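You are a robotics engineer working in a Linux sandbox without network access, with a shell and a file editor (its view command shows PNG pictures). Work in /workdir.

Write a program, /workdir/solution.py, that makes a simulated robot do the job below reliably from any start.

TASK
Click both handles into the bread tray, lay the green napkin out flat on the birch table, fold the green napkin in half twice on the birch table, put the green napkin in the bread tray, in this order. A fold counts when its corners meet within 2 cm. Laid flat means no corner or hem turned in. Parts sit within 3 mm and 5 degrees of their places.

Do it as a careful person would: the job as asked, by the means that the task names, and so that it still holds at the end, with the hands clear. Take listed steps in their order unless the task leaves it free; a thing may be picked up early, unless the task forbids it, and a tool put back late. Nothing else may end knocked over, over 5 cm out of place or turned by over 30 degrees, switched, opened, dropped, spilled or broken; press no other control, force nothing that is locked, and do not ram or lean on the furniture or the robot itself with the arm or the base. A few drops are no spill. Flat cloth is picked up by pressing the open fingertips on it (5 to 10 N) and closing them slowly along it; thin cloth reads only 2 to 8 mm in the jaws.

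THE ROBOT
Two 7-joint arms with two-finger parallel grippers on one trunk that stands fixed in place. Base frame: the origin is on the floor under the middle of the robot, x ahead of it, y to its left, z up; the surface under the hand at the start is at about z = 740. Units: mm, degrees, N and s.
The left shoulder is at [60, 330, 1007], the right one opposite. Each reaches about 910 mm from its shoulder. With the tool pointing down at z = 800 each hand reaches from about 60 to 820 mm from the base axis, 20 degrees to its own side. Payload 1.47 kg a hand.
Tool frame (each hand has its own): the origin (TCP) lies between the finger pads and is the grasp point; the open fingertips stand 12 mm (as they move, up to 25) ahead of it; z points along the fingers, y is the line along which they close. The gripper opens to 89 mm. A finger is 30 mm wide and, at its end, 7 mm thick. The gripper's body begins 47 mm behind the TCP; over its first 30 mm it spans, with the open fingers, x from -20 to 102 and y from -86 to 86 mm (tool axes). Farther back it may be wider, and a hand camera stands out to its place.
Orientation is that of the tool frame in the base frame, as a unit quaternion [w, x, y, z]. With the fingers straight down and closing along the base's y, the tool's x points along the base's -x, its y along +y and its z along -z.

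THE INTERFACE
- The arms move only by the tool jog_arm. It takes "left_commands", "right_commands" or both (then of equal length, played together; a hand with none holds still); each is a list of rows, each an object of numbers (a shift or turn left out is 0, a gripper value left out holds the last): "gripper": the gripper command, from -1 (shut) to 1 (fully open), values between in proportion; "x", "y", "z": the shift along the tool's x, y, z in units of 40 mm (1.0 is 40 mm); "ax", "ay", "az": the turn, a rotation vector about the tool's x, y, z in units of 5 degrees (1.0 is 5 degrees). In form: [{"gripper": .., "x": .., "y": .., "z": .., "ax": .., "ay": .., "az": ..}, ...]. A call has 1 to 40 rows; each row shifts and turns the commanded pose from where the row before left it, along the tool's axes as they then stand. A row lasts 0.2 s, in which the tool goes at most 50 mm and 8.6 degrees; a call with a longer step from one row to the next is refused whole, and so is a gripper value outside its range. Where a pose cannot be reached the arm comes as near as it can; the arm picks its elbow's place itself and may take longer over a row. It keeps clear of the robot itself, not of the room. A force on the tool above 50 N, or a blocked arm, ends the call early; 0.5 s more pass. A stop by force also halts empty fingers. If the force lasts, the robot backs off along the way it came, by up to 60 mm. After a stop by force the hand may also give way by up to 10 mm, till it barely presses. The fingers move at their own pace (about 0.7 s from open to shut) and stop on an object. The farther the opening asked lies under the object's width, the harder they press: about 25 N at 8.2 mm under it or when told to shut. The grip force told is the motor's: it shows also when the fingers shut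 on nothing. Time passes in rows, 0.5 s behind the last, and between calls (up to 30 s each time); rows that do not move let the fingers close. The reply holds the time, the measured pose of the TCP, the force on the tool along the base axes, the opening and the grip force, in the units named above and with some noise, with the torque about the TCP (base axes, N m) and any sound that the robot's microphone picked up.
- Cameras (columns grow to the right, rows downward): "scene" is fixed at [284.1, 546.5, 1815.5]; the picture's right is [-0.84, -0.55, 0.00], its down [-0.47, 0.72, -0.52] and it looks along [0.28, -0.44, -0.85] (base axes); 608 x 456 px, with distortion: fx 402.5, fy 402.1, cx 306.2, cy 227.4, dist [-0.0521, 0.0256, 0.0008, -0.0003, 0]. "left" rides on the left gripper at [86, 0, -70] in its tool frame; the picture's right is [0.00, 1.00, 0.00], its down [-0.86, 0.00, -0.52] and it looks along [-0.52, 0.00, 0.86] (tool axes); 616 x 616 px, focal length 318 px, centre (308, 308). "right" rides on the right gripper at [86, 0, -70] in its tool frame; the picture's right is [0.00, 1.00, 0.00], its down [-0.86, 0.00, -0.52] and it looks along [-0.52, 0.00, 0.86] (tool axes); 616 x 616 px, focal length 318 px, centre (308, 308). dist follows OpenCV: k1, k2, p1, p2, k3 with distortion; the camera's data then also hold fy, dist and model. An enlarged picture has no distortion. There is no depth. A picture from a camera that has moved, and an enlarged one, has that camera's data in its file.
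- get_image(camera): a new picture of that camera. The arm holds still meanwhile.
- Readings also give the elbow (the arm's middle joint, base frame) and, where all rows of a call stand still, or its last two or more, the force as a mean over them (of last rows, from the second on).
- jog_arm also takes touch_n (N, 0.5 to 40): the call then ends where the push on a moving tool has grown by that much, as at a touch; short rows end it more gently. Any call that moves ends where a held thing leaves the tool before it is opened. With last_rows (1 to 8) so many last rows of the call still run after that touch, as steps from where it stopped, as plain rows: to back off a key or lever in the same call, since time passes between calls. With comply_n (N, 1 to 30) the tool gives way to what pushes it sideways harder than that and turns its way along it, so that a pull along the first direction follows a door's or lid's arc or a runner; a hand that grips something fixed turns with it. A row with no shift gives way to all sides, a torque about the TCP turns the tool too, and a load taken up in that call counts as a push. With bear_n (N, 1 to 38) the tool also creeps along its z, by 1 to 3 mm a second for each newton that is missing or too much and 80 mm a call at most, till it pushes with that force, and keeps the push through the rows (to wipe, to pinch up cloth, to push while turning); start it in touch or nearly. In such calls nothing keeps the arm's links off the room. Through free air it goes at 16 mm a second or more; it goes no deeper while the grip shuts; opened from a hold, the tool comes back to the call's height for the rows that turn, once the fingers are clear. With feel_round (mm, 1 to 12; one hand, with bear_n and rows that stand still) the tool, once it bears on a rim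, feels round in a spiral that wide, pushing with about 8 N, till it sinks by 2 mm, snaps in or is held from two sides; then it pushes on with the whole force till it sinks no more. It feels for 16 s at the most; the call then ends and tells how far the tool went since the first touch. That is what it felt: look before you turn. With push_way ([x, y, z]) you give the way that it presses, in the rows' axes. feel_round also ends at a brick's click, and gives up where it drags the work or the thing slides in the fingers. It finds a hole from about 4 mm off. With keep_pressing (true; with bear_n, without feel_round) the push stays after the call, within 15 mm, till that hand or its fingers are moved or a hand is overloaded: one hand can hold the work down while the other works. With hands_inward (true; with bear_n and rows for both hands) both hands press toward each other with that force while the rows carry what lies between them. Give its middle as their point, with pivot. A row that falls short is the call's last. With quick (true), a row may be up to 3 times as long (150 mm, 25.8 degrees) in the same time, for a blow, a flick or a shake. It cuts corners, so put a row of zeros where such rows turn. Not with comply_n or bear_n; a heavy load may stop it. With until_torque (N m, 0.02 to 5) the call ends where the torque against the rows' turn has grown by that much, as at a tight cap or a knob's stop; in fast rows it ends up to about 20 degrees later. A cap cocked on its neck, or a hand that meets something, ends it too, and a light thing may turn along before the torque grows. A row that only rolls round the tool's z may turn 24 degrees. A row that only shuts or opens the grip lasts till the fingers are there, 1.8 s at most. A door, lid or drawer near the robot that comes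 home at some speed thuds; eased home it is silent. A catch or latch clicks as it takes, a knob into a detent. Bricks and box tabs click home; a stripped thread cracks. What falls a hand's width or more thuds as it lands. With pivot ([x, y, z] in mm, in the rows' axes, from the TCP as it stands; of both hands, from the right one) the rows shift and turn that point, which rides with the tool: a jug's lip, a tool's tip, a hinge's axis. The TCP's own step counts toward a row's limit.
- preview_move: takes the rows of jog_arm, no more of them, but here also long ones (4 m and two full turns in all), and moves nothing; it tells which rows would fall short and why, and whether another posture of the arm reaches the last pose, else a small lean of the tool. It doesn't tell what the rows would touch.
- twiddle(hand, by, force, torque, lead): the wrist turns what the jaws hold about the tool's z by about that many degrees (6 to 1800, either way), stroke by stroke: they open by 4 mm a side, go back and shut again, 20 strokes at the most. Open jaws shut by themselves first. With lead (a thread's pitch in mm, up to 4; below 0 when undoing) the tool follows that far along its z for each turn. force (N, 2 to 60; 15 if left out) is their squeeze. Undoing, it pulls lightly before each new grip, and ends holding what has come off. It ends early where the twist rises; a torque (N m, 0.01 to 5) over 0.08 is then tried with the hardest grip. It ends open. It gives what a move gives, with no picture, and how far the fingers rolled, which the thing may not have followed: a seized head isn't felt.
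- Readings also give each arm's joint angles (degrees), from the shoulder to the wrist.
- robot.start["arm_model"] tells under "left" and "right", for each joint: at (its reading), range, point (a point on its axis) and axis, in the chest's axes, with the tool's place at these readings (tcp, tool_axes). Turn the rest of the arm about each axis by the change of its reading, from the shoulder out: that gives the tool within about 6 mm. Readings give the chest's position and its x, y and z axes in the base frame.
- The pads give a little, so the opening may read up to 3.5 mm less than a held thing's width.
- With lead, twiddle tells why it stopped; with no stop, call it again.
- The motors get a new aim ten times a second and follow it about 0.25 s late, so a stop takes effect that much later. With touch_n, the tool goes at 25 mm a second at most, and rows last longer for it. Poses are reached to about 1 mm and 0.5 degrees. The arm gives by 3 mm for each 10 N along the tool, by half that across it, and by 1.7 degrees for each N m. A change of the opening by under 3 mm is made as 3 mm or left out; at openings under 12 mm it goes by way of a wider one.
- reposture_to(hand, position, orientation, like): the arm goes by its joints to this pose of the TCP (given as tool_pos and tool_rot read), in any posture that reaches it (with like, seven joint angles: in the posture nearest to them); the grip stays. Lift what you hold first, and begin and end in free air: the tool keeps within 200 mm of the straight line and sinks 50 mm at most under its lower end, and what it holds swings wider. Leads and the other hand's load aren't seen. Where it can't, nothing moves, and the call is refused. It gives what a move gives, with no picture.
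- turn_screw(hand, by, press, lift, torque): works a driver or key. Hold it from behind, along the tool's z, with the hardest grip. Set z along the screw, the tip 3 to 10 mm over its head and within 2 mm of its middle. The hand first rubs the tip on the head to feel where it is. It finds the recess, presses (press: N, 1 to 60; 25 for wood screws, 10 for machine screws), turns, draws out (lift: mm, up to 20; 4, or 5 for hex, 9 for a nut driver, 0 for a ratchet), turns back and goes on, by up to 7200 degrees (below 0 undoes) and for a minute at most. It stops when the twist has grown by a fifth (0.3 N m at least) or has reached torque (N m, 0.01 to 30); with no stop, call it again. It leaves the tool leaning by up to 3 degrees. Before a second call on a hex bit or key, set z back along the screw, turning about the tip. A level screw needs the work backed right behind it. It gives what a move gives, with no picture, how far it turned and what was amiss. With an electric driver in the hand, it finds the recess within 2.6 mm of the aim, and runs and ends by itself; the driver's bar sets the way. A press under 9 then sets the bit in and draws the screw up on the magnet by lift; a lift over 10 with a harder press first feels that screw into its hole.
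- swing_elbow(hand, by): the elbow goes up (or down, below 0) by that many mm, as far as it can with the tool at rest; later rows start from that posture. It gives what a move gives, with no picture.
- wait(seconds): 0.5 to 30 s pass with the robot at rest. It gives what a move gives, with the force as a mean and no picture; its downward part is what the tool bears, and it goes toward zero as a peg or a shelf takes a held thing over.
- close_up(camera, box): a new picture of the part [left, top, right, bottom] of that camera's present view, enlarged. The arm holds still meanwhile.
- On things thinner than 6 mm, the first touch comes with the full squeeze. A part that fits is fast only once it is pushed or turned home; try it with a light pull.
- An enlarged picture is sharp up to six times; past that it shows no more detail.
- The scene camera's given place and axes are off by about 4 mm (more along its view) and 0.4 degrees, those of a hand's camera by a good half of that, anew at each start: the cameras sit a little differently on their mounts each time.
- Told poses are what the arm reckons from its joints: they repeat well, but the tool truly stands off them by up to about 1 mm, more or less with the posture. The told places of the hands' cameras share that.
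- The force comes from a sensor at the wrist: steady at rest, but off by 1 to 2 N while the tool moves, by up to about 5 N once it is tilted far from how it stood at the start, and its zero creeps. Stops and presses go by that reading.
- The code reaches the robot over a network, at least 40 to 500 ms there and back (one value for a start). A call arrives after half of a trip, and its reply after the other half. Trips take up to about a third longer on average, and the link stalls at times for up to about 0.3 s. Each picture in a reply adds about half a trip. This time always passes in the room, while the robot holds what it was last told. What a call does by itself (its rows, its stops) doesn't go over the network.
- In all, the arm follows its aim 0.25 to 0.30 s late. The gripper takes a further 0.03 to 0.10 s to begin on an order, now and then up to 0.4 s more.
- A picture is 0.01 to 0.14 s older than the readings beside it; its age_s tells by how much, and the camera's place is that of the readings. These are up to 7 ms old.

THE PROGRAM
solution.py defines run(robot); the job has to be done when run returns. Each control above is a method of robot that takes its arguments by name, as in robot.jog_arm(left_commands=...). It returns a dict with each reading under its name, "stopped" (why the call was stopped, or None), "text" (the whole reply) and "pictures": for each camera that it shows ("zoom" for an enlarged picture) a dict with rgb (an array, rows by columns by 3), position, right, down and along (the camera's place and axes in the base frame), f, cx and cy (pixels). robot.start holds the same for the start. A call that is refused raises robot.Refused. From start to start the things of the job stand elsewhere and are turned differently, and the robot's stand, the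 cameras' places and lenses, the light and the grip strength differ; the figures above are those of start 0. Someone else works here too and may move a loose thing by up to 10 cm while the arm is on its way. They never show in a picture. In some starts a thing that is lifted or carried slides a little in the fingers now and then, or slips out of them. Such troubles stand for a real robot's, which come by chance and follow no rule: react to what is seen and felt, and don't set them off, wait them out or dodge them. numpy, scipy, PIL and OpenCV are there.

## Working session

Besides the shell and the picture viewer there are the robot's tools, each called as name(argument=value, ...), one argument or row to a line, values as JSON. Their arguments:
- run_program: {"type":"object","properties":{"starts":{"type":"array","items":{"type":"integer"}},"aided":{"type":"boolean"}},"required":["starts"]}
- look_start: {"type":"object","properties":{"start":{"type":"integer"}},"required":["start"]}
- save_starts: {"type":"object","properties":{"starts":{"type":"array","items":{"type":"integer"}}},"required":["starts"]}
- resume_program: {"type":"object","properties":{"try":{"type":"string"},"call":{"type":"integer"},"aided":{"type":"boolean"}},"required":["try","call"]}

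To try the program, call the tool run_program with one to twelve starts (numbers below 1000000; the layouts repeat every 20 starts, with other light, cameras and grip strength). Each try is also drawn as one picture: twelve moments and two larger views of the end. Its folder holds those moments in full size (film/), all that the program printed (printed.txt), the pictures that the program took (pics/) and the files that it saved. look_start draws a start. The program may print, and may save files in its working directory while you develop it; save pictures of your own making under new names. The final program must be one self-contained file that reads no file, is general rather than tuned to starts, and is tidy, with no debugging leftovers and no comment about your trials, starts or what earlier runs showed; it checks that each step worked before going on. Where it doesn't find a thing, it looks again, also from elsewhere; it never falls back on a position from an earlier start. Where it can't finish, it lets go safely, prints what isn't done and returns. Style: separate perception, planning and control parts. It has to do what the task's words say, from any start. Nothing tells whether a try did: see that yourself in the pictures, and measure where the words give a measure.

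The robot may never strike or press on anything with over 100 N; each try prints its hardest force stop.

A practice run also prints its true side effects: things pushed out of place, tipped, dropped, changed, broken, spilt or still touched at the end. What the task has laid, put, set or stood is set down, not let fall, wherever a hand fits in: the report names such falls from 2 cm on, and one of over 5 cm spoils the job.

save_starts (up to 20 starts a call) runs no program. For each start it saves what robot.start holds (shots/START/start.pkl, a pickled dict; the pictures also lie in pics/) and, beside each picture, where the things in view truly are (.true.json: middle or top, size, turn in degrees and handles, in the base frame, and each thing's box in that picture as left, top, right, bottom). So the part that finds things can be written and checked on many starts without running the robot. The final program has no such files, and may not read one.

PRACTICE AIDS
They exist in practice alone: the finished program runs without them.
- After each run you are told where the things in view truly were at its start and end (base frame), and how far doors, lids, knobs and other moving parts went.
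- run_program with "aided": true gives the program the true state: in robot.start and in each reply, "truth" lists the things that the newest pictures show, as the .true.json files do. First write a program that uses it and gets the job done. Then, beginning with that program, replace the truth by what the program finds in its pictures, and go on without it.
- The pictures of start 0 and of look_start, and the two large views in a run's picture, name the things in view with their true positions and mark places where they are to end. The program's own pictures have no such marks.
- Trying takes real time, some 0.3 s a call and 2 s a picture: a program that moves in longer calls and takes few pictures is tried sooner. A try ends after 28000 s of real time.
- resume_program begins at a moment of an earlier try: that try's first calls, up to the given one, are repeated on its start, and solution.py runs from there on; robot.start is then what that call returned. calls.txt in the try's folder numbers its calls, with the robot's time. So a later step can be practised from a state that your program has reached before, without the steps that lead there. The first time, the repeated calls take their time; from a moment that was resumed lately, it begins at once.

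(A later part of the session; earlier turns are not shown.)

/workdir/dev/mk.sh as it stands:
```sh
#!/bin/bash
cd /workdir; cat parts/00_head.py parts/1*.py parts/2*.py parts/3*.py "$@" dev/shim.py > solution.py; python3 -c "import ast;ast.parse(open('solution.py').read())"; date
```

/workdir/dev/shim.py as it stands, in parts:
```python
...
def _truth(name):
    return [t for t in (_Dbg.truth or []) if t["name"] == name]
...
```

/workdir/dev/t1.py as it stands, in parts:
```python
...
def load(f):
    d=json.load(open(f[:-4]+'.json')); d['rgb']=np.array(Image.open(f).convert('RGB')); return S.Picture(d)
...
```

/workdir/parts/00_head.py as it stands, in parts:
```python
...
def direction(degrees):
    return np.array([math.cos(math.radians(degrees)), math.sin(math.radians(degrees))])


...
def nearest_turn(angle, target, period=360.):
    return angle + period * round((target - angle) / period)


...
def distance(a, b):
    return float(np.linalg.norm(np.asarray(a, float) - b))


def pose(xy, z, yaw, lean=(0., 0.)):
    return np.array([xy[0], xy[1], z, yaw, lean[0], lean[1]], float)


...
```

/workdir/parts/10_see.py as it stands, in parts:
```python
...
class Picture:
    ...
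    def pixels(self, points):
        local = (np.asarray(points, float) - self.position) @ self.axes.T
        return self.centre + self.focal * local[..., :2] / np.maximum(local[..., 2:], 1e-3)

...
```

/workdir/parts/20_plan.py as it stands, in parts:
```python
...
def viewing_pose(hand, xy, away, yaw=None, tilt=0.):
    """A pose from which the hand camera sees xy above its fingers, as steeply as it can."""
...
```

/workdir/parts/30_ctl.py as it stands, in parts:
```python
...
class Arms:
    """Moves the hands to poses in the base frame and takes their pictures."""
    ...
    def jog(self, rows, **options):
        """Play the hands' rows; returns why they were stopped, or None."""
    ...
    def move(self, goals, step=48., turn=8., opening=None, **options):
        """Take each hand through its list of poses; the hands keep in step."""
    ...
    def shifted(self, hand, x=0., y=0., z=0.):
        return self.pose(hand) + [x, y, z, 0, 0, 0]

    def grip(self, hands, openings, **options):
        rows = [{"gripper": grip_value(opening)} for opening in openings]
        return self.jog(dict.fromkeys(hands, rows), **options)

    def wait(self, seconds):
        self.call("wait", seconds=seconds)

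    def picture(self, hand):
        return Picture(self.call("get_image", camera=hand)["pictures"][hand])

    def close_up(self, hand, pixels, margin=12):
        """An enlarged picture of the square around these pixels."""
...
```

```bash
cd /workdir && cat dev/e11.py dev/e13.py; ls runs; cat shots/0/pics/*scene*.true.json | head -80
```

```text
def run(robot):
    arms = Arms(robot)
    SCENE.append(arms.call("get_image", camera="scene")["pictures"]["scene"])
    arms.move({"left": pose([570, 30], 950, 180), "right": pose([400, -220], 950, 360)})
    E = -134
    g = {"left": (np.array([573., E + 48]), np.array([573., E + 5]), 180.), "right": (np.array([418., E + 48]), np.array([418., E + 5]), 360.)}
    assert not pinch(arms, g, z=770.5)
    own(arms, HANDS, "pinched", 200)
    d = 157; X = 450
    at = lambda y, z: {h: leaned_to_reach(h, pose([X + s * d / 2, y], z, w)) for h, s, w in (("left", 1, 180), ("right", -1, 360))}
    both(arms, at, [(-70, 850), (-20, 1100), (-150, 1105)], step=36)
    arms.wait(.5)
    snap(arms, "scene", [X, -150, 930], 520, "hang")
    both(arms, at, [(-90, 1075), (140, 850), (190, 820)], step=30)
    snap(arms, "scene", [X, 50, 740], 520, "out")
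    both(arms, at, [(160, 870), (80, 900), (20, 880)], step=25)
    C = corners_now(arms, "right", "over")
    own(arms, HANDS, "over", 400)
    y = (C[2, 1] + C[3, 1]) / 2 + 44
    both(arms, at, [(y + 25, 800), (y, 778)], step=15)
    own(arms, HANDS, "down", 200)
    arms.move(at(y, 772), step=10)
    unpinch(arms, {"left": [0, -1], "right": [0, -1]})
    own(arms, HANDS, "open", 200)
    arms.move({h: arms.shifted(h, z=110) for h in HANDS})
    arms.move({"left": pose([450, 350], 1000, 170)})
    c = see(arms, "right", [X, y + 45], "fold2", away=350)
def run(robot):
    arms = Arms(robot)
    SCENE.append(arms.call("get_image", camera="scene")["pictures"]["scene"])
    arms.move({"left": pose([570, 130], 950, 180), "right": pose([400, -120], 950, 360)})
    Y, w, x0 = 35, 56, 408
    g = {"left": (np.array([x0 + 163, Y + w / 2]), np.array([x0 + 163, Y - w / 2]), 180.), "right": (np.array([x0 + 10, Y + w / 2]), np.array([x0 + 10, Y - w / 2]), 360.)}
    assert not pinch(arms, g, z=767., moving=0, force=8, steps=9)
    own(arms, HANDS, "pinched", 110)
    arms.move({h: arms.shifted(h, z=45) for h in HANDS}, step=15)
    own(arms, HANDS, "lifted", 200)
    corners_now(arms, "right", "pinched")
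    d = 155; X = x0 + 86
    at = lambda y, z: {h: leaned_to_reach(h, pose([X + s * d / 2, y], z, w)) for h, s, w in (("left", 1, 180), ("right", -1, 360))}
    both(arms, at, [(Y, 850), (Y, 945), (Y - 100, 945)], step=25)
    arms.wait(.5)
    corners_now(arms, "right", "hang")
    snap(arms, "scene", [X, Y - 100, 850], 330, "hang")
    both(arms, at, [(Y - 60, 920), (Y + 70, 800), (Y + 120, 774)], step=20)

    arms.grip(HANDS, [15, 30])
    own(arms, HANDS, "open", 200)
    arms.move({h: arms.shifted(h, z=110) for h in HANDS})
    arms.move({"left": pose([450, 350], 1000, 170)})
    c = see(arms, "right", [X, Y + 45], "fold2", away=350, yaw=300)
    e = c.outline[:, 1].max()
    print("edge", e)
    g = {"left": (np.array([x0 + 163, e - 30.]), np.array([x0 + 163, e + 8]), 180.), "right": (np.array([x0 + 10, e - 30.]), np.array([x0 + 10, e + 8]), 360.)}
    arms.move(at(e, 900))
    assert not pinch(arms, g, z=773., moving=0, force=6, steps=6)

    both(arms, at, [(e - 20, 850), (Y, 955), (Y - 100, 955)], step=25)
    arms.wait(.5)
    corners_now(arms, "right", "hang")
    both(arms, at, [(Y - 60, 925), (Y + 70, 800), (Y + 120, 774)], step=20)
    arms.grip(HANDS, [15, 30])
    arms.move({h: arms.shifted(h, z=110) for h in HANDS})
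    arms.move({"left": pose([450, 350], 1000, 170)})
    c = see(arms, "right", [X, Y + 45], "carried", away=350, yaw=300)
002_start1
003_start0
004_start0
005_start1
005_start2
005_start7
005_start9
006_start1
006_start12
006_start2
006_start4
006_start7
006_start9
007_start0
007_start1
007_start10
007_start11
007_start2
007_start3
007_start4
007_start5
007_start6
007_start7
007_start8
007_start9
008_start0
008_start1
008_start2
008_start3
008_start4
008_start5
008_start6
008_start7
008_start8
008_start9
009_start4
010_start4
011_start4
012_start4
013_start4
014_start4
015_start4
016_start4
017_start4
018_start4
019_start4
{"time_s": 0.0, "things": [{"name": "bread tray", "centre": [411.0, -391.0, 756.0], "size": [272.0, 256.0, 32.0], "yaw": -92.0, "tilt": 0, "foot_top_z": [740.0, 772.0], "box": [385, 132, 479, 223]}, {"name": "brass handle", "centre": [626.0, -457.0, 779.0], "size": [12.0, 92.0, 65.0], "yaw": 175.0, "tilt": 0, "foot_top_z": [746.0, 811.0], "box": [371, 121, 388, 143]}, {"name": "brass handle", "centre": [636.0, -337.0, 779.0], "size": [12.0, 92.0, 65.0], "yaw": 175.0, "tilt": 0, "foot_top_z": [746.0, 811.0], "box": [355, 140, 369, 154]}, {"name": "green napkin", "centre": [487.0, 274.0, 763.0], "corners": [[409.0, 208.0, 760.0], [592.0, 179.0, 741.0], [591.0, 320.0, 749.0], [429.0, 353.0, 760.0]], "top_z": 807.0, "own_corners": [[402.0, 223.0, 741.0], [449.0, 339.0, 741.0], [429.0, 309.0, 795.0], [592.0, 179.0, 741.0]], "lies_open": 0.22, "box": [257, 280, 336, 361]}, {"name": "bread tray", "top": [411.0, -391.0, 748.0], "size": [242.0, 240.0], "yaw": -92.0}, {"name": "handle block", "centre": [631.0, -397.0, 753.0], "size": [230.0, 60.0, 26.0], "yaw": -95.0, "tilt": 0, "foot_top_z": [740.0, 766.0], "box": [349, 124, 394, 158]}]}
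```

View /workdir/start0/pics/000_scene.png

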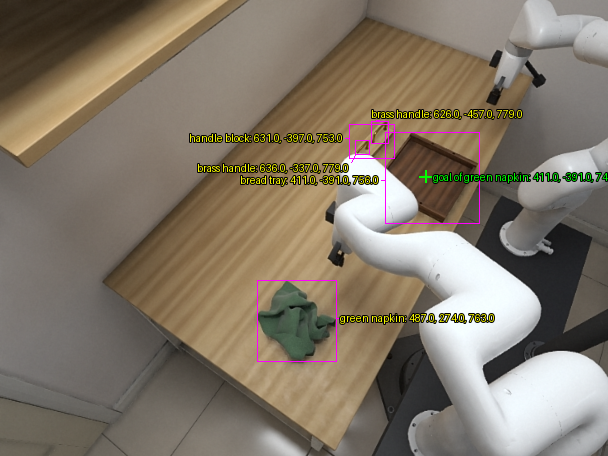

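```bash
cd /workdir && ls runs/003_start0 runs/003_start0/pics && cat dev/e2.py | head -60; cat dev/mont.py; ls shots/0 shots/0/pics
```

```text
runs/003_start0:
calls.txt
film
film.png
pics
printed.txt
solution.py

runs/003_start0/pics:
000_left.json
000_left.png
000_right.json
000_right.png
000_scene.json
000_scene.png
003_right.json
003_right.png
004_left.json
004_left.png
005_scene.json
005_scene.png
007_right.json
007_right.png
008_zoom.json
008_zoom.png
011_right.json
011_right.png
012_zoom.json
012_zoom.png
def run(robot):
    b = Bot(robot)
    t0 = time.time()
    b.go({"right": [450, -250, 1000, 180, 0], "left": [480, 20, 900, 180, 0]})
    for mm in (88.9, 60, 40, 20, 5):
        b.go({"left": [480, 20, 775, 180]}, grip={"left": gv(mm)}, hold=3)
        r = b.go({"left": [480, 20, 745, 180]}, step=2, touch_n=3)
        b.show("touch %s" % mm)
    b.go({"left": [480, 20, 850, 180]}, grip={"left": gv(40)})
    print(time.time() - t0)
    b.go({"left": [540, 260, 1000, 180, 30]})
    b.pic("left")
    C = nap(b)
    c = C[3]
    d = np.array([487, 274]) - c[:2]; d /= np.linalg.norm(d)
    p = c[:2] + d * 25
    yaw = (math.degrees(math.atan2(d[1], d[0])) - 90) % 180 + 90 * 0
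    if yaw < 90: yaw += 180
    b.go({"left": [*p, 820, yaw]})
    b.pic("left")
    b.go({"left": [*p, 775, yaw]})
    r = b.go({"left": [*p, 745, yaw]}, step=2, touch_n=4)
    b.show("touch")
    r = b.take(robot.jog_arm(left_commands=[{"gripper": gv(40)}] * 2 + [{"gripper": gv(m)} for m in np.linspace(40, 0, 10)] + [{"gripper": -1}] * 2, bear_n=7))
    print(r["text"])
    b.show("closed")
    print(time.time() - t0)
    b.pic("left")
    b.go({"left": [*p, 850, yaw]}, step=20)
    b.pic("left"); nap(b)
    b.go({"left": [500, 150, 1250, yaw], "right": [480, -250, 1000, 270, -50]}, step=30)
    b.show("up")
    b.pic("right"); nap(b)
    b.pic("left")
    b.pic("scene"); nap(b)
    print(time.time() - t0)
import sys,glob
from PIL import Image, ImageDraw
def mont(files,out,cols=3,size=500):
    rows=(len(files)+cols-1)//cols
    ims=[Image.open(f).convert('RGB') for f in files]
    H=max(int(im.height*size/im.width) for im in ims)
    W=Image.new('RGB',(cols*size,rows*H))
    for i,(f,im) in enumerate(zip(files,ims)):
        im=im.resize((size,int(im.height*size/im.width)),Image.LANCZOS)
        ImageDraw.Draw(im).text((3,3),f.split('/')[1][:14]+' '+f.split('/')[-1][:-4],fill=(255,255,0),font_size=14,stroke_width=1,stroke_fill=(0,0,0))
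        W.paste(im,((i%cols)*size,(i//cols)*H))
    W.save(out)
if __name__=='__main__':
    mont(sys.argv[3:],'tmp/m.png',int(sys.argv[1]),int(sys.argv[2]))
shots/0:
pics
start.pkl

shots/0/pics:
000_left.json
000_left.png
000_left.true.json
000_right.json
000_right.png
000_right.true.json
000_scene.json
000_scene.png
000_scene.true.json
```

```bash
cd /workdir && cd runs/003_start0/pics && python3 - <<'E'
from PIL import Image
fs=['003_right','007_right','008_zoom','011_right','012_zoom']
W=Image.new('RGB',(616*3,616*2))
for i,f in enumerate(fs):
    im=Image.open(f+'.png'); print(im.size); W.paste(im.resize((616,616)),((i%3)*616,(i//3)*616))
W.save('/workdir/tmp/m.png')
E
cat ../calls.txt; cat 007_right.json 011_right.json; cd /workdir; python3 - <<'E'
import json
for s in range(20):
    t=json.load(open(f'shots/{s}/pics/000_scene.true.json'))['things']
    print(s,[(x['name'][:7],x.get('centre'),x.get('yaw'),x.get('size') if x['name']!='green napkin' else '') for x in t if 'centre' in x and x['name']!='green napkin'])
E
```

```text
(616, 616)
(616, 616)
(616, 616)
(616, 616)
(616, 616)
1 5.3 s jog_arm
2 5.5 s get_image
3 5.8 s get_image
4 6.0 s get_image
5 9.3 s jog_arm
6 9.4 s get_image
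7 9.7 s close_up
8 11.9 s jog_arm
9 12.1 s get_image
10 12.4 s close_up
{"position": [625.9, -370.8, 950.6], "right": [1.0, 0.0012, 0.0072], "down": [-0.0026, -0.8568, 0.5156], "along": [0.0068, -0.5156, -0.8568], "f": 317.9, "cx": 308.0, "cy": 308.0, "age_s": 0.035}{"position": [411.0, -431.7, 950.3], "right": [1.0, -0.0007, -0.0019], "down": [0.0004, -0.8571, 0.5151], "along": [-0.002, -0.5151, -0.8571], "f": 317.9, "cx": 308.0, "cy": 308.0, "age_s": 0.023}0 [('bread t', [411.0, -391.0, 756.0], -92.0, [272.0, 256.0, 32.0]), ('brass h', [626.0, -457.0, 779.0], 175.0, [12.0, 92.0, 65.0]), ('brass h', [636.0, -337.0, 779.0], 175.0, [12.0, 92.0, 65.0]), ('handle ', [631.0, -397.0, 753.0], -95.0, [230.0, 60.0, 26.0])]
1 [('bread t', [364.0, -325.0, 756.0], -89.0, [272.0, 256.0, 32.0]), ('brass h', [565.0, -394.0, 779.0], 179.0, [12.0, 92.0, 65.0]), ('brass h', [568.0, -274.0, 779.0], 179.0, [12.0, 92.0, 65.0]), ('handle ', [566.0, -334.0, 753.0], -91.0, [230.0, 60.0, 26.0])]
2 [('bread t', [408.0, -388.0, 756.0], -95.0, [272.0, 256.0, 32.0]), ('brass h', [631.0, -459.0, 779.0], -175.0, [12.0, 92.0, 65.0]), ('brass h', [620.0, -339.0, 779.0], -175.0, [12.0, 92.0, 65.0])]
3 [('bread t', [419.0, -475.0, 756.0], -86.0, [272.0, 256.0, 32.0]), ('brass h', [643.0, -544.0, 779.0], -173.0, [12.0, 92.0, 65.0]), ('brass h', [630.0, -425.0, 779.0], -173.0, [12.0, 92.0, 65.0])]
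4 [('bread t', [387.0, -450.0, 756.0], -91.0, [272.0, 256.0, 32.0]), ('brass h', [566.0, -495.0, 779.0], -180.0, [12.0, 92.0, 65.0]), ('brass h', [566.0, -375.0, 779.0], -180.0, [12.0, 92.0, 65.0]), ('handle ', [566.0, -435.0, 753.0], -90.0, [230.0, 60.0, 26.0])]
5 [('bread t', [371.0, -448.0, 756.0], -88.0, [272.0, 256.0, 32.0]), ('brass h', [566.0, -495.0, 779.0], -180.0, [12.0, 92.0, 65.0]), ('brass h', [566.0, -375.0, 779.0], -180.0, [12.0, 92.0, 65.0])]
6 [('bread t', [365.0, -438.0, 756.0], -87.0, [272.0, 256.0, 32.0]), ('brass h', [558.0, -503.0, 779.0], -179.0, [12.0, 92.0, 65.0]), ('brass h', [555.0, -383.0, 779.0], -179.0, [12.0, 92.0, 65.0]), ('handle ', [557.0, -443.0, 753.0], -89.0, [230.0, 60.0, 26.0])]
7 [('bread t', [359.0, -350.0, 756.0], -84.0, [272.0, 256.0, 32.0]), ('brass h', [586.0, -410.0, 779.0], -167.0, [12.0, 92.0, 65.0]), ('brass h', [559.0, -293.0, 779.0], -167.0, [12.0, 92.0, 65.0]), ('handle ', [573.0, -351.0, 753.0], -77.0, [230.0, 60.0, 26.0])]
8 [('bread t', [389.0, -426.0, 756.0], -91.0, [272.0, 256.0, 32.0]), ('brass h', [587.0, -496.0, 779.0], -176.0, [12.0, 92.0, 65.0]), ('brass h', [579.0, -376.0, 779.0], -176.0, [12.0, 92.0, 65.0]), ('handle ', [583.0, -436.0, 753.0], -86.0, [230.0, 60.0, 26.0])]
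9 [('bread t', [356.0, -317.0, 756.0], -96.0, [272.0, 256.0, 32.0]), ('brass h', [582.0, -409.0, 779.0], -175.0, [12.0, 92.0, 65.0]), ('brass h', [571.0, -289.0, 779.0], -175.0, [12.0, 92.0, 65.0]), ('handle ', [576.0, -349.0, 753.0], -85.0, [230.0, 60.0, 26.0])]
10 [('bread t', [424.0, -365.0, 756.0], -86.0, [272.0, 256.0, 32.0]), ('brass h', [641.0, -438.0, 779.0], -174.0, [12.0, 92.0, 65.0]), ('brass h', [629.0, -319.0, 779.0], -174.0, [12.0, 92.0, 65.0]), ('handle ', [635.0, -379.0, 753.0], -84.0, [230.0, 60.0, 26.0])]
11 [('bread t', [415.0, -474.0, 756.0], -84.0, [272.0, 256.0, 32.0]), ('brass h', [611.0, -550.0, 779.0], -177.0, [12.0, 92.0, 65.0]), ('brass h', [606.0, -431.0, 779.0], -177.0, [12.0, 92.0, 65.0])]
12 [('bread t', [379.0, -484.0, 756.0], -84.0, [272.0, 256.0, 32.0]), ('brass h', [583.0, -563.0, 779.0], -179.0, [12.0, 92.0, 65.0]), ('brass h', [581.0, -443.0, 779.0], -179.0, [12.0, 92.0, 65.0]), ('handle ', [582.0, -503.0, 753.0], -89.0, [230.0, 60.0, 26.0])]
13 [('bread t', [417.0, -434.0, 756.0], -87.0, [272.0, 256.0, 32.0]), ('brass h', [632.0, -511.0, 779.0], 174.0, [12.0, 92.0, 65.0]), ('brass h', [644.0, -391.0, 779.0], 174.0, [12.0, 92.0, 65.0])]
14 [('bread t', [388.0, -451.0, 756.0], -92.0, [272.0, 256.0, 32.0]), ('brass h', [576.0, -509.0, 779.0], 172.0, [12.0, 92.0, 65.0]), ('brass h', [592.0, -390.0, 779.0], 172.0, [12.0, 92.0, 65.0]), ('handle ', [584.0, -450.0, 753.0], -98.0, [230.0, 60.0, 26.0])]
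15 [('bread t', [423.0, -367.0, 756.0], -95.0, [272.0, 256.0, 32.0]), ('brass h', [616.0, -445.0, 779.0], -180.0, [12.0, 92.0, 65.0]), ('brass h', [616.0, -325.0, 779.0], -180.0, [12.0, 92.0, 65.0]), ('handle ', [616.0, -385.0, 753.0], -90.0, [230.0, 60.0, 26.0])]
16 [('bread t', [377.0, -364.0, 756.0], -84.0, [272.0, 256.0, 32.0]), ('brass h', [576.0, -464.0, 779.0], 170.0, [12.0, 92.0, 65.0]), ('brass h', [597.0, -346.0, 779.0], 170.0, [12.0, 92.0, 65.0])]
17 [('bread t', [361.0, -442.0, 756.0], -99.0, [272.0, 256.0, 32.0]), ('brass h', [556.0, -507.0, 779.0], 179.0, [12.0, 92.0, 65.0]), ('brass h', [558.0, -387.0, 779.0], 179.0, [12.0, 92.0, 65.0]), ('handle ', [557.0, -447.0, 753.0], -91.0, [230.0, 60.0, 26.0])]
18 [('bread t', [364.0, -324.0, 756.0], -97.0, [272.0, 256.0, 32.0]), ('brass h', [571.0, -401.0, 779.0], -175.0, [12.0, 92.0, 65.0]), ('brass h', [560.0, -282.0, 779.0], -175.0, [12.0, 92.0, 65.0]), ('handle ', [566.0, -342.0, 753.0], -85.0, [230.0, 60.0, 26.0])]
19 [('bread t', [417.0, -389.0, 756.0], -97.0, [272.0, 256.0, 32.0]), ('brass h', [621.0, -461.0, 779.0], 175.0, [12.0, 92.0, 65.0]), ('brass h', [631.0, -342.0, 779.0], 175.0, [12.0, 92.0, 65.0])]
```

View /workdir/tmp/m.png

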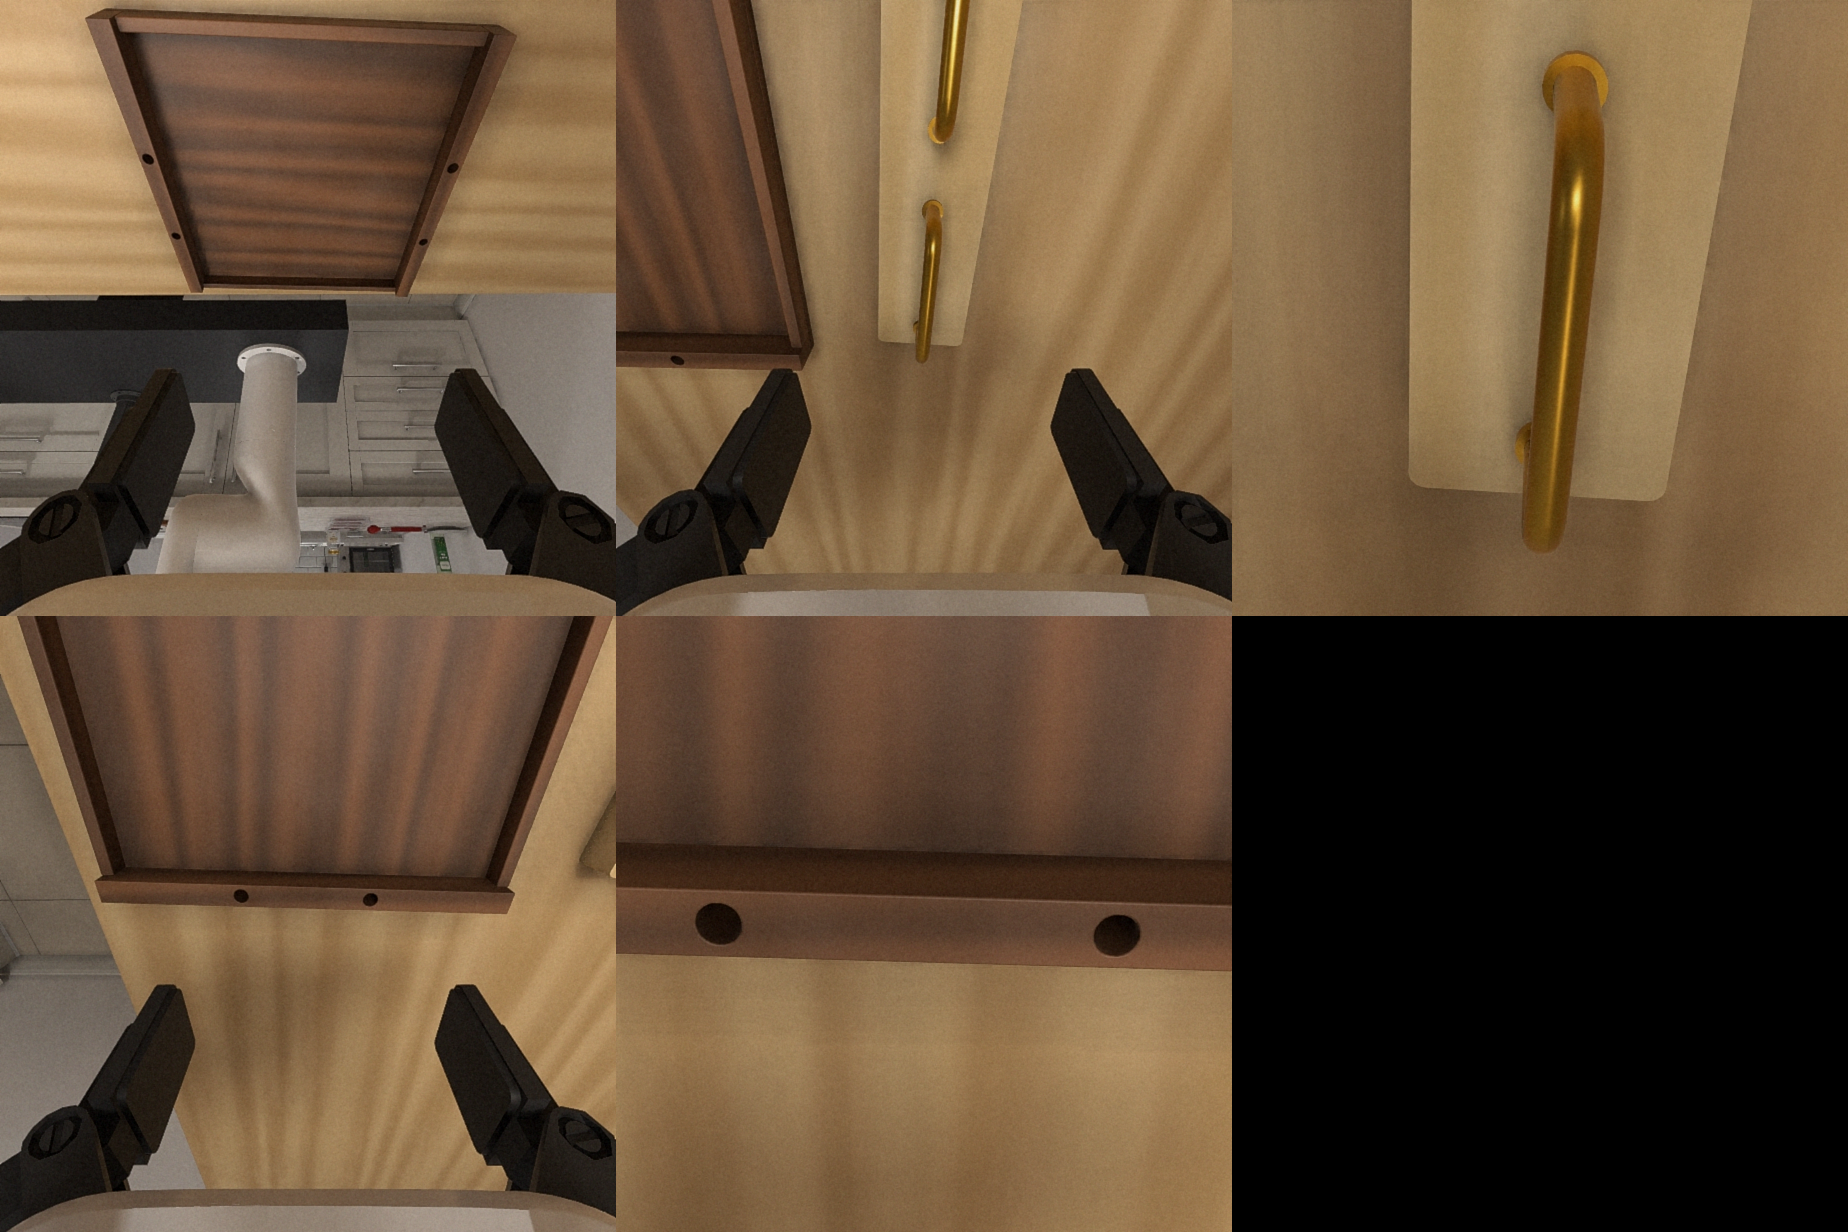

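```bash
cd /workdir && cat > dev/h1.py <<'E'
def run(robot):
    arms = Arms(robot)
    R = "right"
    arms.move({R: viewing_pose(R, [480, -410], 440., 180.)})
    arms.picture(R)
    tray = _truth("bread tray")[0]
    hs = sorted(_truth("brass handle"), key=lambda t: t["centre"][1])
    print(tray, hs)
    u = direction(tray["yaw"]); u = u if u[1] > 0 else -u
    for k, h in enumerate(hs):
        yaw = nearest_turn(h["yaw"] + 90, 90, 180)
        xy = np.array(h["centre"][:2])
        arms.move({R: pose(xy, 880, yaw)}, opening=60)
        pic = arms.picture(R)
        near = min(_truth("brass handle"), key=lambda t: distance(t["centre"][:2], xy))
        if distance(near["centre"][:2], xy) > 2:
            print("! moved", near, xy)
            xy = np.array(near["centre"][:2]); yaw = nearest_turn(near["yaw"] + 90, 90, 180)
            arms.move({R: pose(xy, 880, yaw)}, opening=60)
            pic = arms.picture(R)
        d = direction(yaw)
        arms.close_up(R, pic.pixels([[*(xy + s * 50 * d), z] for s in (1, -1) for z in (766, 811)]))
        arms.move({R: pose(xy, 805, yaw)}, step=25, opening=30)
        arms.grip([R], [0, 0])
        arms.move({R: pose(xy, 835, yaw)}, step=10)
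        arms.move({R: pose(xy, 865, yaw)})
        arms.picture(R)
        print("held", min(_truth("brass handle"), key=lambda t: distance(t["centre"][:2], xy)), arms.pose(R))
        tray = ([t for t in _truth("bread tray") if "centre" in t] or [tray])[0]
        for _ in range(2):
            u = direction(tray["yaw"]); u = u if u[1] > 0 else -u
            goal = np.array(tray["centre"][:2]) + (2 * k - 1) * 128.5 * u
            yaw = nearest_turn(tray["yaw"] + 90, 180, 180)
            arms.move({R: pose(goal + 30 * (1 - 2 * k) * u, 865, yaw)})
            pic = arms.picture(R)
            new = [t for t in _truth("bread tray") if "centre" in t][0]
            if distance(new["centre"], tray["centre"]) < 1.5: break
            print("! tray moved", tray, new); tray = new
        arms.close_up(R, pic.pixels([[*(goal + s * 50 * direction(yaw)), 772] for s in (1, -1)] + [[*(arms.pose(R)[:2] + 45 * direction(yaw + 180)), 800]]))
        print("held", min(_truth("brass handle"), key=lambda t: distance(t["centre"][:2], goal)), arms.pose(R))
        arms.move({R: [pose(goal, 845, yaw), pose(goal, 835, yaw)]}, step=20)
        arms.move({R: pose(goal, 815, yaw)}, step=3, touch_n=4)
        if arms.pose(R)[2] > 822:
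            print("! rim")
            arms.jog({R: [{}] * 3}, bear_n=20, feel_round=4)
        arms.jog({R: [{}] * 8}, bear_n=25)
        arms.wait(.5)
        arms.move({R: arms.shifted(R, z=12)}, step=2, touch_n=5)
        arms.grip([R], [40])
        arms.move({R: arms.shifted(R, z=70)})
        arms.picture(R)
        print("! end", *[(t["centre"], t["yaw"], t["tilt"]) for t in [min(_truth("brass handle"), key=lambda t: distance(t["centre"][:2], goal))]], goal.round())
E
dev/mk.sh dev/h1.py
```

```text
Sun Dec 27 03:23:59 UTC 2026
```

run_program(
  starts=[0,1,2,3,4,5,6,7,8,9,10,11],
  aided=true,
)

```text
start 0: the program ran to its end; ended at 57 s after 40 calls; force stops 0; side effects: none; picture: runs/020_start0/film.png
truly, at the start (base frame, mm): bread tray middle [411.0, -391.0, 756.0], turned -92.0 degrees; brass handle middle [626.0, -457.0, 779.0], turned 175.0 degrees; brass handle middle [636.0, -337.0, 779.0], turned 175.0 degrees; green napkin middle [487.0, 274.0, 763.0], its own corners [[402.0, 223.0, 741.0], [449.0, 339.0, 741.0], [429.0, 309.0, 795.0], [592.0, 179.0, 741.0]], 22% lying open; bread tray top [411.0, -391.0, 748.0], turned -92.0 degrees; handle block middle [631.0, -397.0, 753.0], turned -95.0 degrees
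truly, at the end (base frame, mm): bread tray middle [410.0, -392.0, 756.0], turned -92.0 degrees; brass handle middle [560.0, -618.0, 745.0], turned -156.0 degrees; brass handle middle [413.0, -263.0, 786.0], turned -92.0 degrees; green napkin middle [487.0, 274.0, 763.0], its own corners [[402.0, 223.0, 741.0], [449.0, 339.0, 741.0], [429.0, 309.0, 795.0], [592.0, 179.0, 741.0]], 22% lying open; bread tray top [410.0, -392.0, 748.0], turned -92.0 degrees; handle block middle [631.0, -397.0, 753.0], turned -95.0 degrees
real 88 s; ! end ([560.0, -618.0, 745.0], -156.0, 93) [ 407. -519.] ! end ([413.0, -263.0, 786.0], -92.0, 0) [ 415. -264.]

start 1: the program ran to its end; ended at 74 s after 41 calls; force stops 0; side effects: none; picture: runs/020_start1/film.png
truly, at the start (base frame, mm): bread tray middle [364.0, -325.0, 756.0], turned -89.0 degrees; brass handle middle [565.0, -394.0, 779.0], turned 179.0 degrees; brass handle middle [568.0, -274.0, 779.0], turned 179.0 degrees; green napkin middle [505.0, 382.0, 761.0], its own corners [[407.0, 346.0, 741.0], [475.0, 445.0, 744.0], [465.0, 454.0, 743.0], [597.0, 286.0, 741.0]], 24% lying open; birch table top [596.0, -280.0, 740.0], turned -90.0 degrees; bread tray top [364.0, -325.0, 748.0], turned -89.0 degrees; handle block middle [566.0, -334.0, 753.0], turned -91.0 degrees
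truly, at the end (base frame, mm): bread tray middle [363.0, -324.0, 756.0], turned -88.0 degrees; brass handle middle [367.0, -453.0, 786.0], turned -88.0 degrees; brass handle middle [358.0, -196.0, 786.0], turned -88.0 degrees; green napkin middle [505.0, 382.0, 761.0], its own corners [[407.0, 346.0, 741.0], [475.0, 445.0, 744.0], [465.0, 454.0, 743.0], [597.0, 286.0, 741.0]], 24% lying open; bread tray top [363.0, -324.0, 748.0], turned -88.0 degrees; handle block middle [566.0, -334.0, 753.0], turned -92.0 degrees
real 117 s; ! rim ! end ([368.0, -454.0, 786.0], -88.0, 0) [ 366. -453.] ! end ([358.0, -196.0, 786.0], -88.0, 0) [ 360. -197.]

start 2: the program ran to its end; ended at 63 s after 40 calls; force stops 0; side effects: none; picture: runs/020_start2/film.png
truly, at the start (base frame, mm): bread tray middle [408.0, -388.0, 756.0], turned -95.0 degrees; brass handle middle [631.0, -459.0, 779.0], turned -175.0 degrees; brass handle middle [620.0, -339.0, 779.0], turned -175.0 degrees; green napkin middle [501.0, 321.0, 761.0], its own corners [[408.0, 286.0, 741.0], [465.0, 387.0, 741.0], [472.0, 339.0, 752.0], [552.0, 218.0, 741.0]], 21% lying open; birch table top [646.0, -330.0, 740.0], turned -90.0 degrees; bread tray top [408.0, -388.0, 748.0], turned -95.0 degrees
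truly, at the end (base frame, mm): bread tray middle [406.0, -388.0, 756.0], turned -95.0 degrees; brass handle middle [396.0, -516.0, 785.0], turned -95.0 degrees; brass handle middle [417.0, -260.0, 786.0], turned -95.0 degrees; green napkin middle [501.0, 321.0, 761.0], its own corners [[408.0, 286.0, 741.0], [465.0, 387.0, 741.0], [472.0, 339.0, 752.0], [552.0, 218.0, 741.0]], 21% lying open; birch table top [646.0, -330.0, 740.0], turned -90.0 degrees; bread tray top [406.0, -388.0, 748.0], turned -95.0 degrees; handle block middle [627.0, -399.0, 753.0], turned -85.0 degrees
real 93 s; ! end ([396.0, -516.0, 785.0], -95.0, 0) [ 397. -516.] ! end ([417.0, -260.0, 786.0], -95.0, 0) [ 419. -260.]

start 3: the program ran to its end; ended at 68 s after 41 calls; force stops 0; side effects: none; picture: runs/020_start3/film.png
truly, at the start (base frame, mm): bread tray middle [419.0, -475.0, 756.0], turned -86.0 degrees; brass handle middle [643.0, -544.0, 779.0], turned -173.0 degrees; brass handle middle [630.0, -425.0, 779.0], turned -173.0 degrees; green napkin middle [584.0, 226.0, 761.0], its own corners [[503.0, 154.0, 741.0], [540.0, 271.0, 742.0], [533.0, 302.0, 764.0], [720.0, 163.0, 741.0]], 23% lying open; birch table top [646.0, -430.0, 740.0], turned -90.0 degrees; bread tray top [419.0, -475.0, 748.0], turned -86.0 degrees
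truly, at the end (base frame, mm): bread tray middle [419.0, -476.0, 756.0], turned -86.0 degrees; brass handle middle [429.0, -577.0, 766.0], turned -86.0 degrees; brass handle middle [410.0, -347.0, 785.0], turned -86.0 degrees; green napkin middle [584.0, 226.0, 761.0], its own corners [[503.0, 154.0, 741.0], [540.0, 271.0, 742.0], [533.0, 302.0, 764.0], [720.0, 163.0, 741.0]], 23% lying open; birch table top [646.0, -430.0, 740.0], turned -90.0 degrees; bread tray top [419.0, -476.0, 748.0], turned -86.0 degrees; handle block middle [637.0, -485.0, 753.0], turned -83.0 degrees
real 113 s; ! rim ! end ([429.0, -577.0, 766.0], -86.0, 60) [ 428. -603.] ! end ([410.0, -347.0, 785.0], -86.0, 0) [ 410. -348.]

start 4: the program ran to its end; ended at 58 s after 40 calls; force stops 0; side effects: none; picture: runs/020_start4/film.png
truly, at the start (base frame, mm): bread tray middle [387.0, -450.0, 756.0], turned -91.0 degrees; brass handle middle [566.0, -495.0, 779.0], turned -180.0 degrees; brass handle middle [566.0, -375.0, 779.0], turned -180.0 degrees; green napkin middle [505.0, 253.0, 759.0], its own corners [[422.0, 191.0, 741.0], [448.0, 275.0, 740.0], [449.0, 277.0, 776.0], [655.0, 212.0, 741.0]], 26% lying open; birch table top [596.0, -380.0, 740.0], turned -90.0 degrees; bread tray top [387.0, -450.0, 748.0], turned -91.0 degrees; handle block middle [566.0, -435.0, 753.0], turned -90.0 degrees
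truly, at the end (base frame, mm): bread tray middle [386.0, -450.0, 756.0], turned -91.0 degrees; brass handle middle [385.0, -578.0, 785.0], turned -91.0 degrees; brass handle middle [388.0, -321.0, 785.0], turned -91.0 degrees; green napkin middle [505.0, 253.0, 759.0], its own corners [[422.0, 191.0, 741.0], [448.0, 275.0, 740.0], [449.0, 277.0, 776.0], [655.0, 212.0, 741.0]], 26% lying open; birch table top [596.0, -380.0, 740.0], turned -90.0 degrees; bread tray top [386.0, -450.0, 748.0], turned -91.0 degrees; handle block middle [566.0, -434.0, 753.0], turned -90.0 degrees
real 85 s; ! end ([385.0, -578.0, 785.0], -91.0, 0) [ 385. -578.] ! end ([388.0, -321.0, 785.0], -91.0, 0) [ 389. -322.]

start 5: the program ran to its end; ended at 49 s after 40 calls; force stops 0; side effects: none; picture: runs/020_start5/film.png
truly, at the start (base frame, mm): bread tray middle [371.0, -448.0, 756.0], turned -88.0 degrees; brass handle middle [566.0, -495.0, 779.0], turned -180.0 degrees; brass handle middle [566.0, -375.0, 779.0], turned -180.0 degrees; green napkin middle [489.0, 204.0, 760.0], its own corners [[395.0, 158.0, 741.0], [465.0, 267.0, 741.0], [457.0, 260.0, 755.0], [620.0, 93.0, 741.0]], 26% lying open; birch table top [596.0, -380.0, 740.0], turned -90.0 degrees; bread tray top [371.0, -448.0, 748.0], turned -88.0 degrees
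truly, at the end (base frame, mm): bread tray middle [371.0, -448.0, 756.0], turned -88.0 degrees; brass handle middle [376.0, -576.0, 785.0], turned -88.0 degrees; brass handle middle [366.0, -320.0, 785.0], turned -88.0 degrees; green napkin middle [489.0, 204.0, 760.0], its own corners [[395.0, 158.0, 741.0], [465.0, 267.0, 741.0], [457.0, 260.0, 755.0], [620.0, 93.0, 741.0]], 26% lying open; birch table top [596.0, -380.0, 740.0], turned -90.0 degrees; bread tray top [371.0, -448.0, 748.0], turned -88.0 degrees; handle block middle [566.0, -435.0, 753.0], turned -90.0 degrees
real 72 s; ! end ([376.0, -576.0, 785.0], -88.0, 0) [ 375. -576.] ! end ([366.0, -320.0, 785.0], -88.0, 0) [ 367. -320.]

start 6: the program ran to its end; ended at 58 s after 40 calls; force stops 0; side effects: none; picture: runs/020_start6/film.png
truly, at the start (base frame, mm): bread tray middle [365.0, -438.0, 756.0], turned -87.0 degrees; brass handle middle [558.0, -503.0, 779.0], turned -179.0 degrees; brass handle middle [555.0, -383.0, 779.0], turned -179.0 degrees; green napkin middle [496.0, 260.0, 759.0], its own corners [[384.0, 226.0, 741.0], [466.0, 333.0, 742.0], [448.0, 347.0, 757.0], [534.0, 135.0, 741.0]], 22% lying open; birch table top [596.0, -380.0, 740.0], turned -90.0 degrees; bread tray top [365.0, -438.0, 748.0], turned -87.0 degrees; handle block middle [557.0, -443.0, 753.0], turned -89.0 degrees
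truly, at the end (base frame, mm): bread tray middle [365.0, -439.0, 756.0], turned -87.0 degrees; brass handle middle [372.0, -567.0, 785.0], turned -87.0 degrees; brass handle middle [358.0, -310.0, 785.0], turned -87.0 degrees; green napkin middle [496.0, 260.0, 759.0], its own corners [[384.0, 226.0, 741.0], [466.0, 333.0, 742.0], [448.0, 347.0, 757.0], [534.0, 135.0, 741.0]], 22% lying open; birch table top [596.0, -380.0, 740.0], turned -90.0 degrees; bread tray top [365.0, -439.0, 748.0], turned -87.0 degrees; handle block middle [557.0, -442.0, 753.0], turned -89.0 degrees
real 90 s; ! end ([372.0, -567.0, 785.0], -87.0, 0) [ 372. -566.] ! end ([358.0, -310.0, 785.0], -87.0, 0) [ 358. -311.]

start 7: the program ran to its end; ended at 52 s after 40 calls; force stops 0; side effects: none; picture: runs/020_start7/film.png
truly, at the start (base frame, mm): bread tray middle [359.0, -350.0, 756.0], turned -84.0 degrees; brass handle middle [586.0, -410.0, 779.0], turned -167.0 degrees; brass handle middle [559.0, -293.0, 779.0], turned -167.0 degrees; green napkin middle [513.0, 373.0, 761.0], its own corners [[432.0, 320.0, 741.0], [472.0, 429.0, 742.0], [465.0, 409.0, 775.0], [659.0, 320.0, 744.0]], 22% lying open; birch table top [596.0, -280.0, 740.0], turned -90.0 degrees; bread tray top [359.0, -350.0, 748.0], turned -84.0 degrees; handle block middle [573.0, -351.0, 753.0], turned -77.0 degrees
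truly, at the end (base frame, mm): bread tray middle [359.0, -350.0, 756.0], turned -84.0 degrees; brass handle middle [703.0, -355.0, 745.0], turned 58.0 degrees; brass handle middle [345.0, -222.0, 785.0], turned -84.0 degrees; green napkin middle [513.0, 373.0, 761.0], its own corners [[432.0, 320.0, 741.0], [472.0, 429.0, 742.0], [465.0, 409.0, 775.0], [659.0, 320.0, 744.0]], 22% lying open; birch table top [596.0, -280.0, 740.0], turned -90.0 degrees; bread tray top [359.0, -350.0, 748.0], turned -84.0 degrees; handle block middle [573.0, -351.0, 753.0], turned -77.0 degrees
real 79 s; ! end ([559.0, -293.0, 779.0], -167.0, 0) [ 372. -478.] ! end ([345.0, -222.0, 785.0], -84.0, 0) [ 346. -222.]

start 8: the program ran to its end; ended at 78 s after 41 calls; force stops 0; side effects: none; picture: runs/020_start8/film.png
truly, at the start (base frame, mm): bread tray middle [389.0, -426.0, 756.0], turned -91.0 degrees; brass handle middle [587.0, -496.0, 779.0], turned -176.0 degrees; brass handle middle [579.0, -376.0, 779.0], turned -176.0 degrees; green napkin middle [499.0, 232.0, 759.0], its own corners [[411.0, 167.0, 741.0], [447.0, 289.0, 741.0], [435.0, 319.0, 771.0], [658.0, 167.0, 741.0]], 30% lying open; birch table top [596.0, -380.0, 740.0], turned -90.0 degrees; bread tray top [389.0, -426.0, 748.0], turned -91.0 degrees; handle block middle [583.0, -436.0, 753.0], turned -86.0 degrees
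truly, at the end (base frame, mm): bread tray middle [390.0, -423.0, 756.0], turned -92.0 degrees; brass handle middle [386.0, -551.0, 785.0], turned -92.0 degrees; brass handle middle [394.0, -295.0, 785.0], turned -92.0 degrees; green napkin middle [499.0, 232.0, 759.0], its own corners [[411.0, 167.0, 741.0], [447.0, 289.0, 741.0], [435.0, 319.0, 771.0], [658.0, 167.0, 741.0]], 30% lying open; birch table top [596.0, -380.0, 740.0], turned -90.0 degrees; bread tray top [390.0, -423.0, 748.0], turned -92.0 degrees; handle block middle [582.0, -436.0, 753.0], turned -86.0 degrees
real 111 s; ! rim ! end ([386.0, -552.0, 785.0], -92.0, 0) [ 387. -554.] ! end ([394.0, -295.0, 785.0], -92.0, 0) [ 394. -295.]

start 9: the program ran to its end; ended at 54 s after 40 calls; force stops 0; side effects: none; picture: runs/020_start9/film.png
truly, at the start (base frame, mm): bread tray middle [356.0, -317.0, 756.0], turned -96.0 degrees; brass handle middle [582.0, -409.0, 779.0], turned -175.0 degrees; brass handle middle [571.0, -289.0, 779.0], turned -175.0 degrees; green napkin middle [470.0, 330.0, 760.0], its own corners [[381.0, 290.0, 741.0], [422.0, 406.0, 741.0], [448.0, 357.0, 774.0], [529.0, 254.0, 741.0]], 23% lying open; birch table top [596.0, -280.0, 740.0], turned -90.0 degrees; bread tray top [356.0, -317.0, 748.0], turned -96.0 degrees; handle block middle [576.0, -349.0, 753.0], turned -85.0 degrees
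truly, at the end (base frame, mm): bread tray middle [355.0, -317.0, 756.0], turned -96.0 degrees; brass handle middle [342.0, -445.0, 785.0], turned -96.0 degrees; brass handle middle [368.0, -189.0, 785.0], turned -96.0 degrees; green napkin middle [470.0, 330.0, 760.0], its own corners [[381.0, 290.0, 741.0], [422.0, 406.0, 741.0], [448.0, 357.0, 774.0], [529.0, 254.0, 741.0]], 23% lying open; birch table top [596.0, -280.0, 740.0], turned -90.0 degrees; bread tray top [355.0, -317.0, 748.0], turned -96.0 degrees; handle block middle [577.0, -349.0, 753.0], turned -85.0 degrees
real 80 s; ! end ([342.0, -445.0, 785.0], -96.0, 0) [ 343. -445.] ! end ([368.0, -189.0, 785.0], -96.0, 0) [ 369. -189.]

start 10: the program ran to its end; ended at 69 s after 41 calls; force stops 0; side effects: none; picture: runs/020_start10/film.png
truly, at the start (base frame, mm): bread tray middle [424.0, -365.0, 756.0], turned -86.0 degrees; brass handle middle [641.0, -438.0, 779.0], turned -174.0 degrees; brass handle middle [629.0, -319.0, 779.0], turned -174.0 degrees; green napkin middle [582.0, 310.0, 760.0], its own corners [[475.0, 271.0, 741.0], [555.0, 379.0, 743.0], [578.0, 362.0, 757.0], [695.0, 193.0, 741.0]], 27% lying open; birch table top [646.0, -330.0, 740.0], turned -90.0 degrees; bread tray top [424.0, -365.0, 748.0], turned -86.0 degrees; handle block middle [635.0, -379.0, 753.0], turned -84.0 degrees
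truly, at the end (base frame, mm): bread tray middle [423.0, -362.0, 756.0], turned -86.0 degrees; brass handle middle [431.0, -491.0, 785.0], turned -86.0 degrees; brass handle middle [415.0, -234.0, 785.0], turned -86.0 degrees; green napkin middle [582.0, 310.0, 760.0], its own corners [[475.0, 271.0, 741.0], [555.0, 379.0, 743.0], [578.0, 362.0, 757.0], [695.0, 193.0, 741.0]], 27% lying open; birch table top [646.0, -330.0, 740.0], turned -90.0 degrees; bread tray top [423.0, -362.0, 748.0], turned -86.0 degrees; handle block middle [635.0, -379.0, 753.0], turned -84.0 degrees
real 105 s; ! end ([434.0, -493.0, 785.0], -86.0, 0) [ 433. -493.] ! rim ! end ([415.0, -234.0, 785.0], -86.0, 0) [ 415. -237.]

start 11: the program ran to its end; ended at 51 s after 40 calls; force stops 0; side effects: none; picture: runs/020_start11/film.png
truly, at the start (base frame, mm): bread tray middle [415.0, -474.0, 756.0], turned -84.0 degrees; brass handle middle [611.0, -550.0, 779.0], turned -177.0 degrees; brass handle middle [606.0, -431.0, 779.0], turned -177.0 degrees; green napkin middle [498.0, 195.0, 760.0], its own corners [[391.0, 143.0, 741.0], [434.0, 225.0, 741.0], [470.0, 243.0, 762.0], [642.0, 115.0, 741.0]], 29% lying open; birch table top [646.0, -430.0, 740.0], turned -90.0 degrees; bread tray top [415.0, -474.0, 748.0], turned -84.0 degrees
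truly, at the end (base frame, mm): bread tray middle [415.0, -475.0, 756.0], turned -83.0 degrees; brass handle middle [430.0, -603.0, 785.0], turned -84.0 degrees; brass handle middle [400.0, -347.0, 785.0], turned -83.0 degrees; green napkin middle [498.0, 195.0, 760.0], its own corners [[391.0, 143.0, 741.0], [434.0, 225.0, 741.0], [470.0, 243.0, 762.0], [642.0, 115.0, 741.0]], 29% lying open; birch table top [646.0, -430.0, 740.0], turned -90.0 degrees; bread tray top [415.0, -475.0, 748.0], turned -83.0 degrees; handle block middle [609.0, -491.0, 753.0], turned -87.0 degrees
real 83 s; ! end ([430.0, -602.0, 785.0], -84.0, 0) [ 428. -602.] ! end ([400.0, -347.0, 785.0], -83.0, 0) [ 399. -347.]
```

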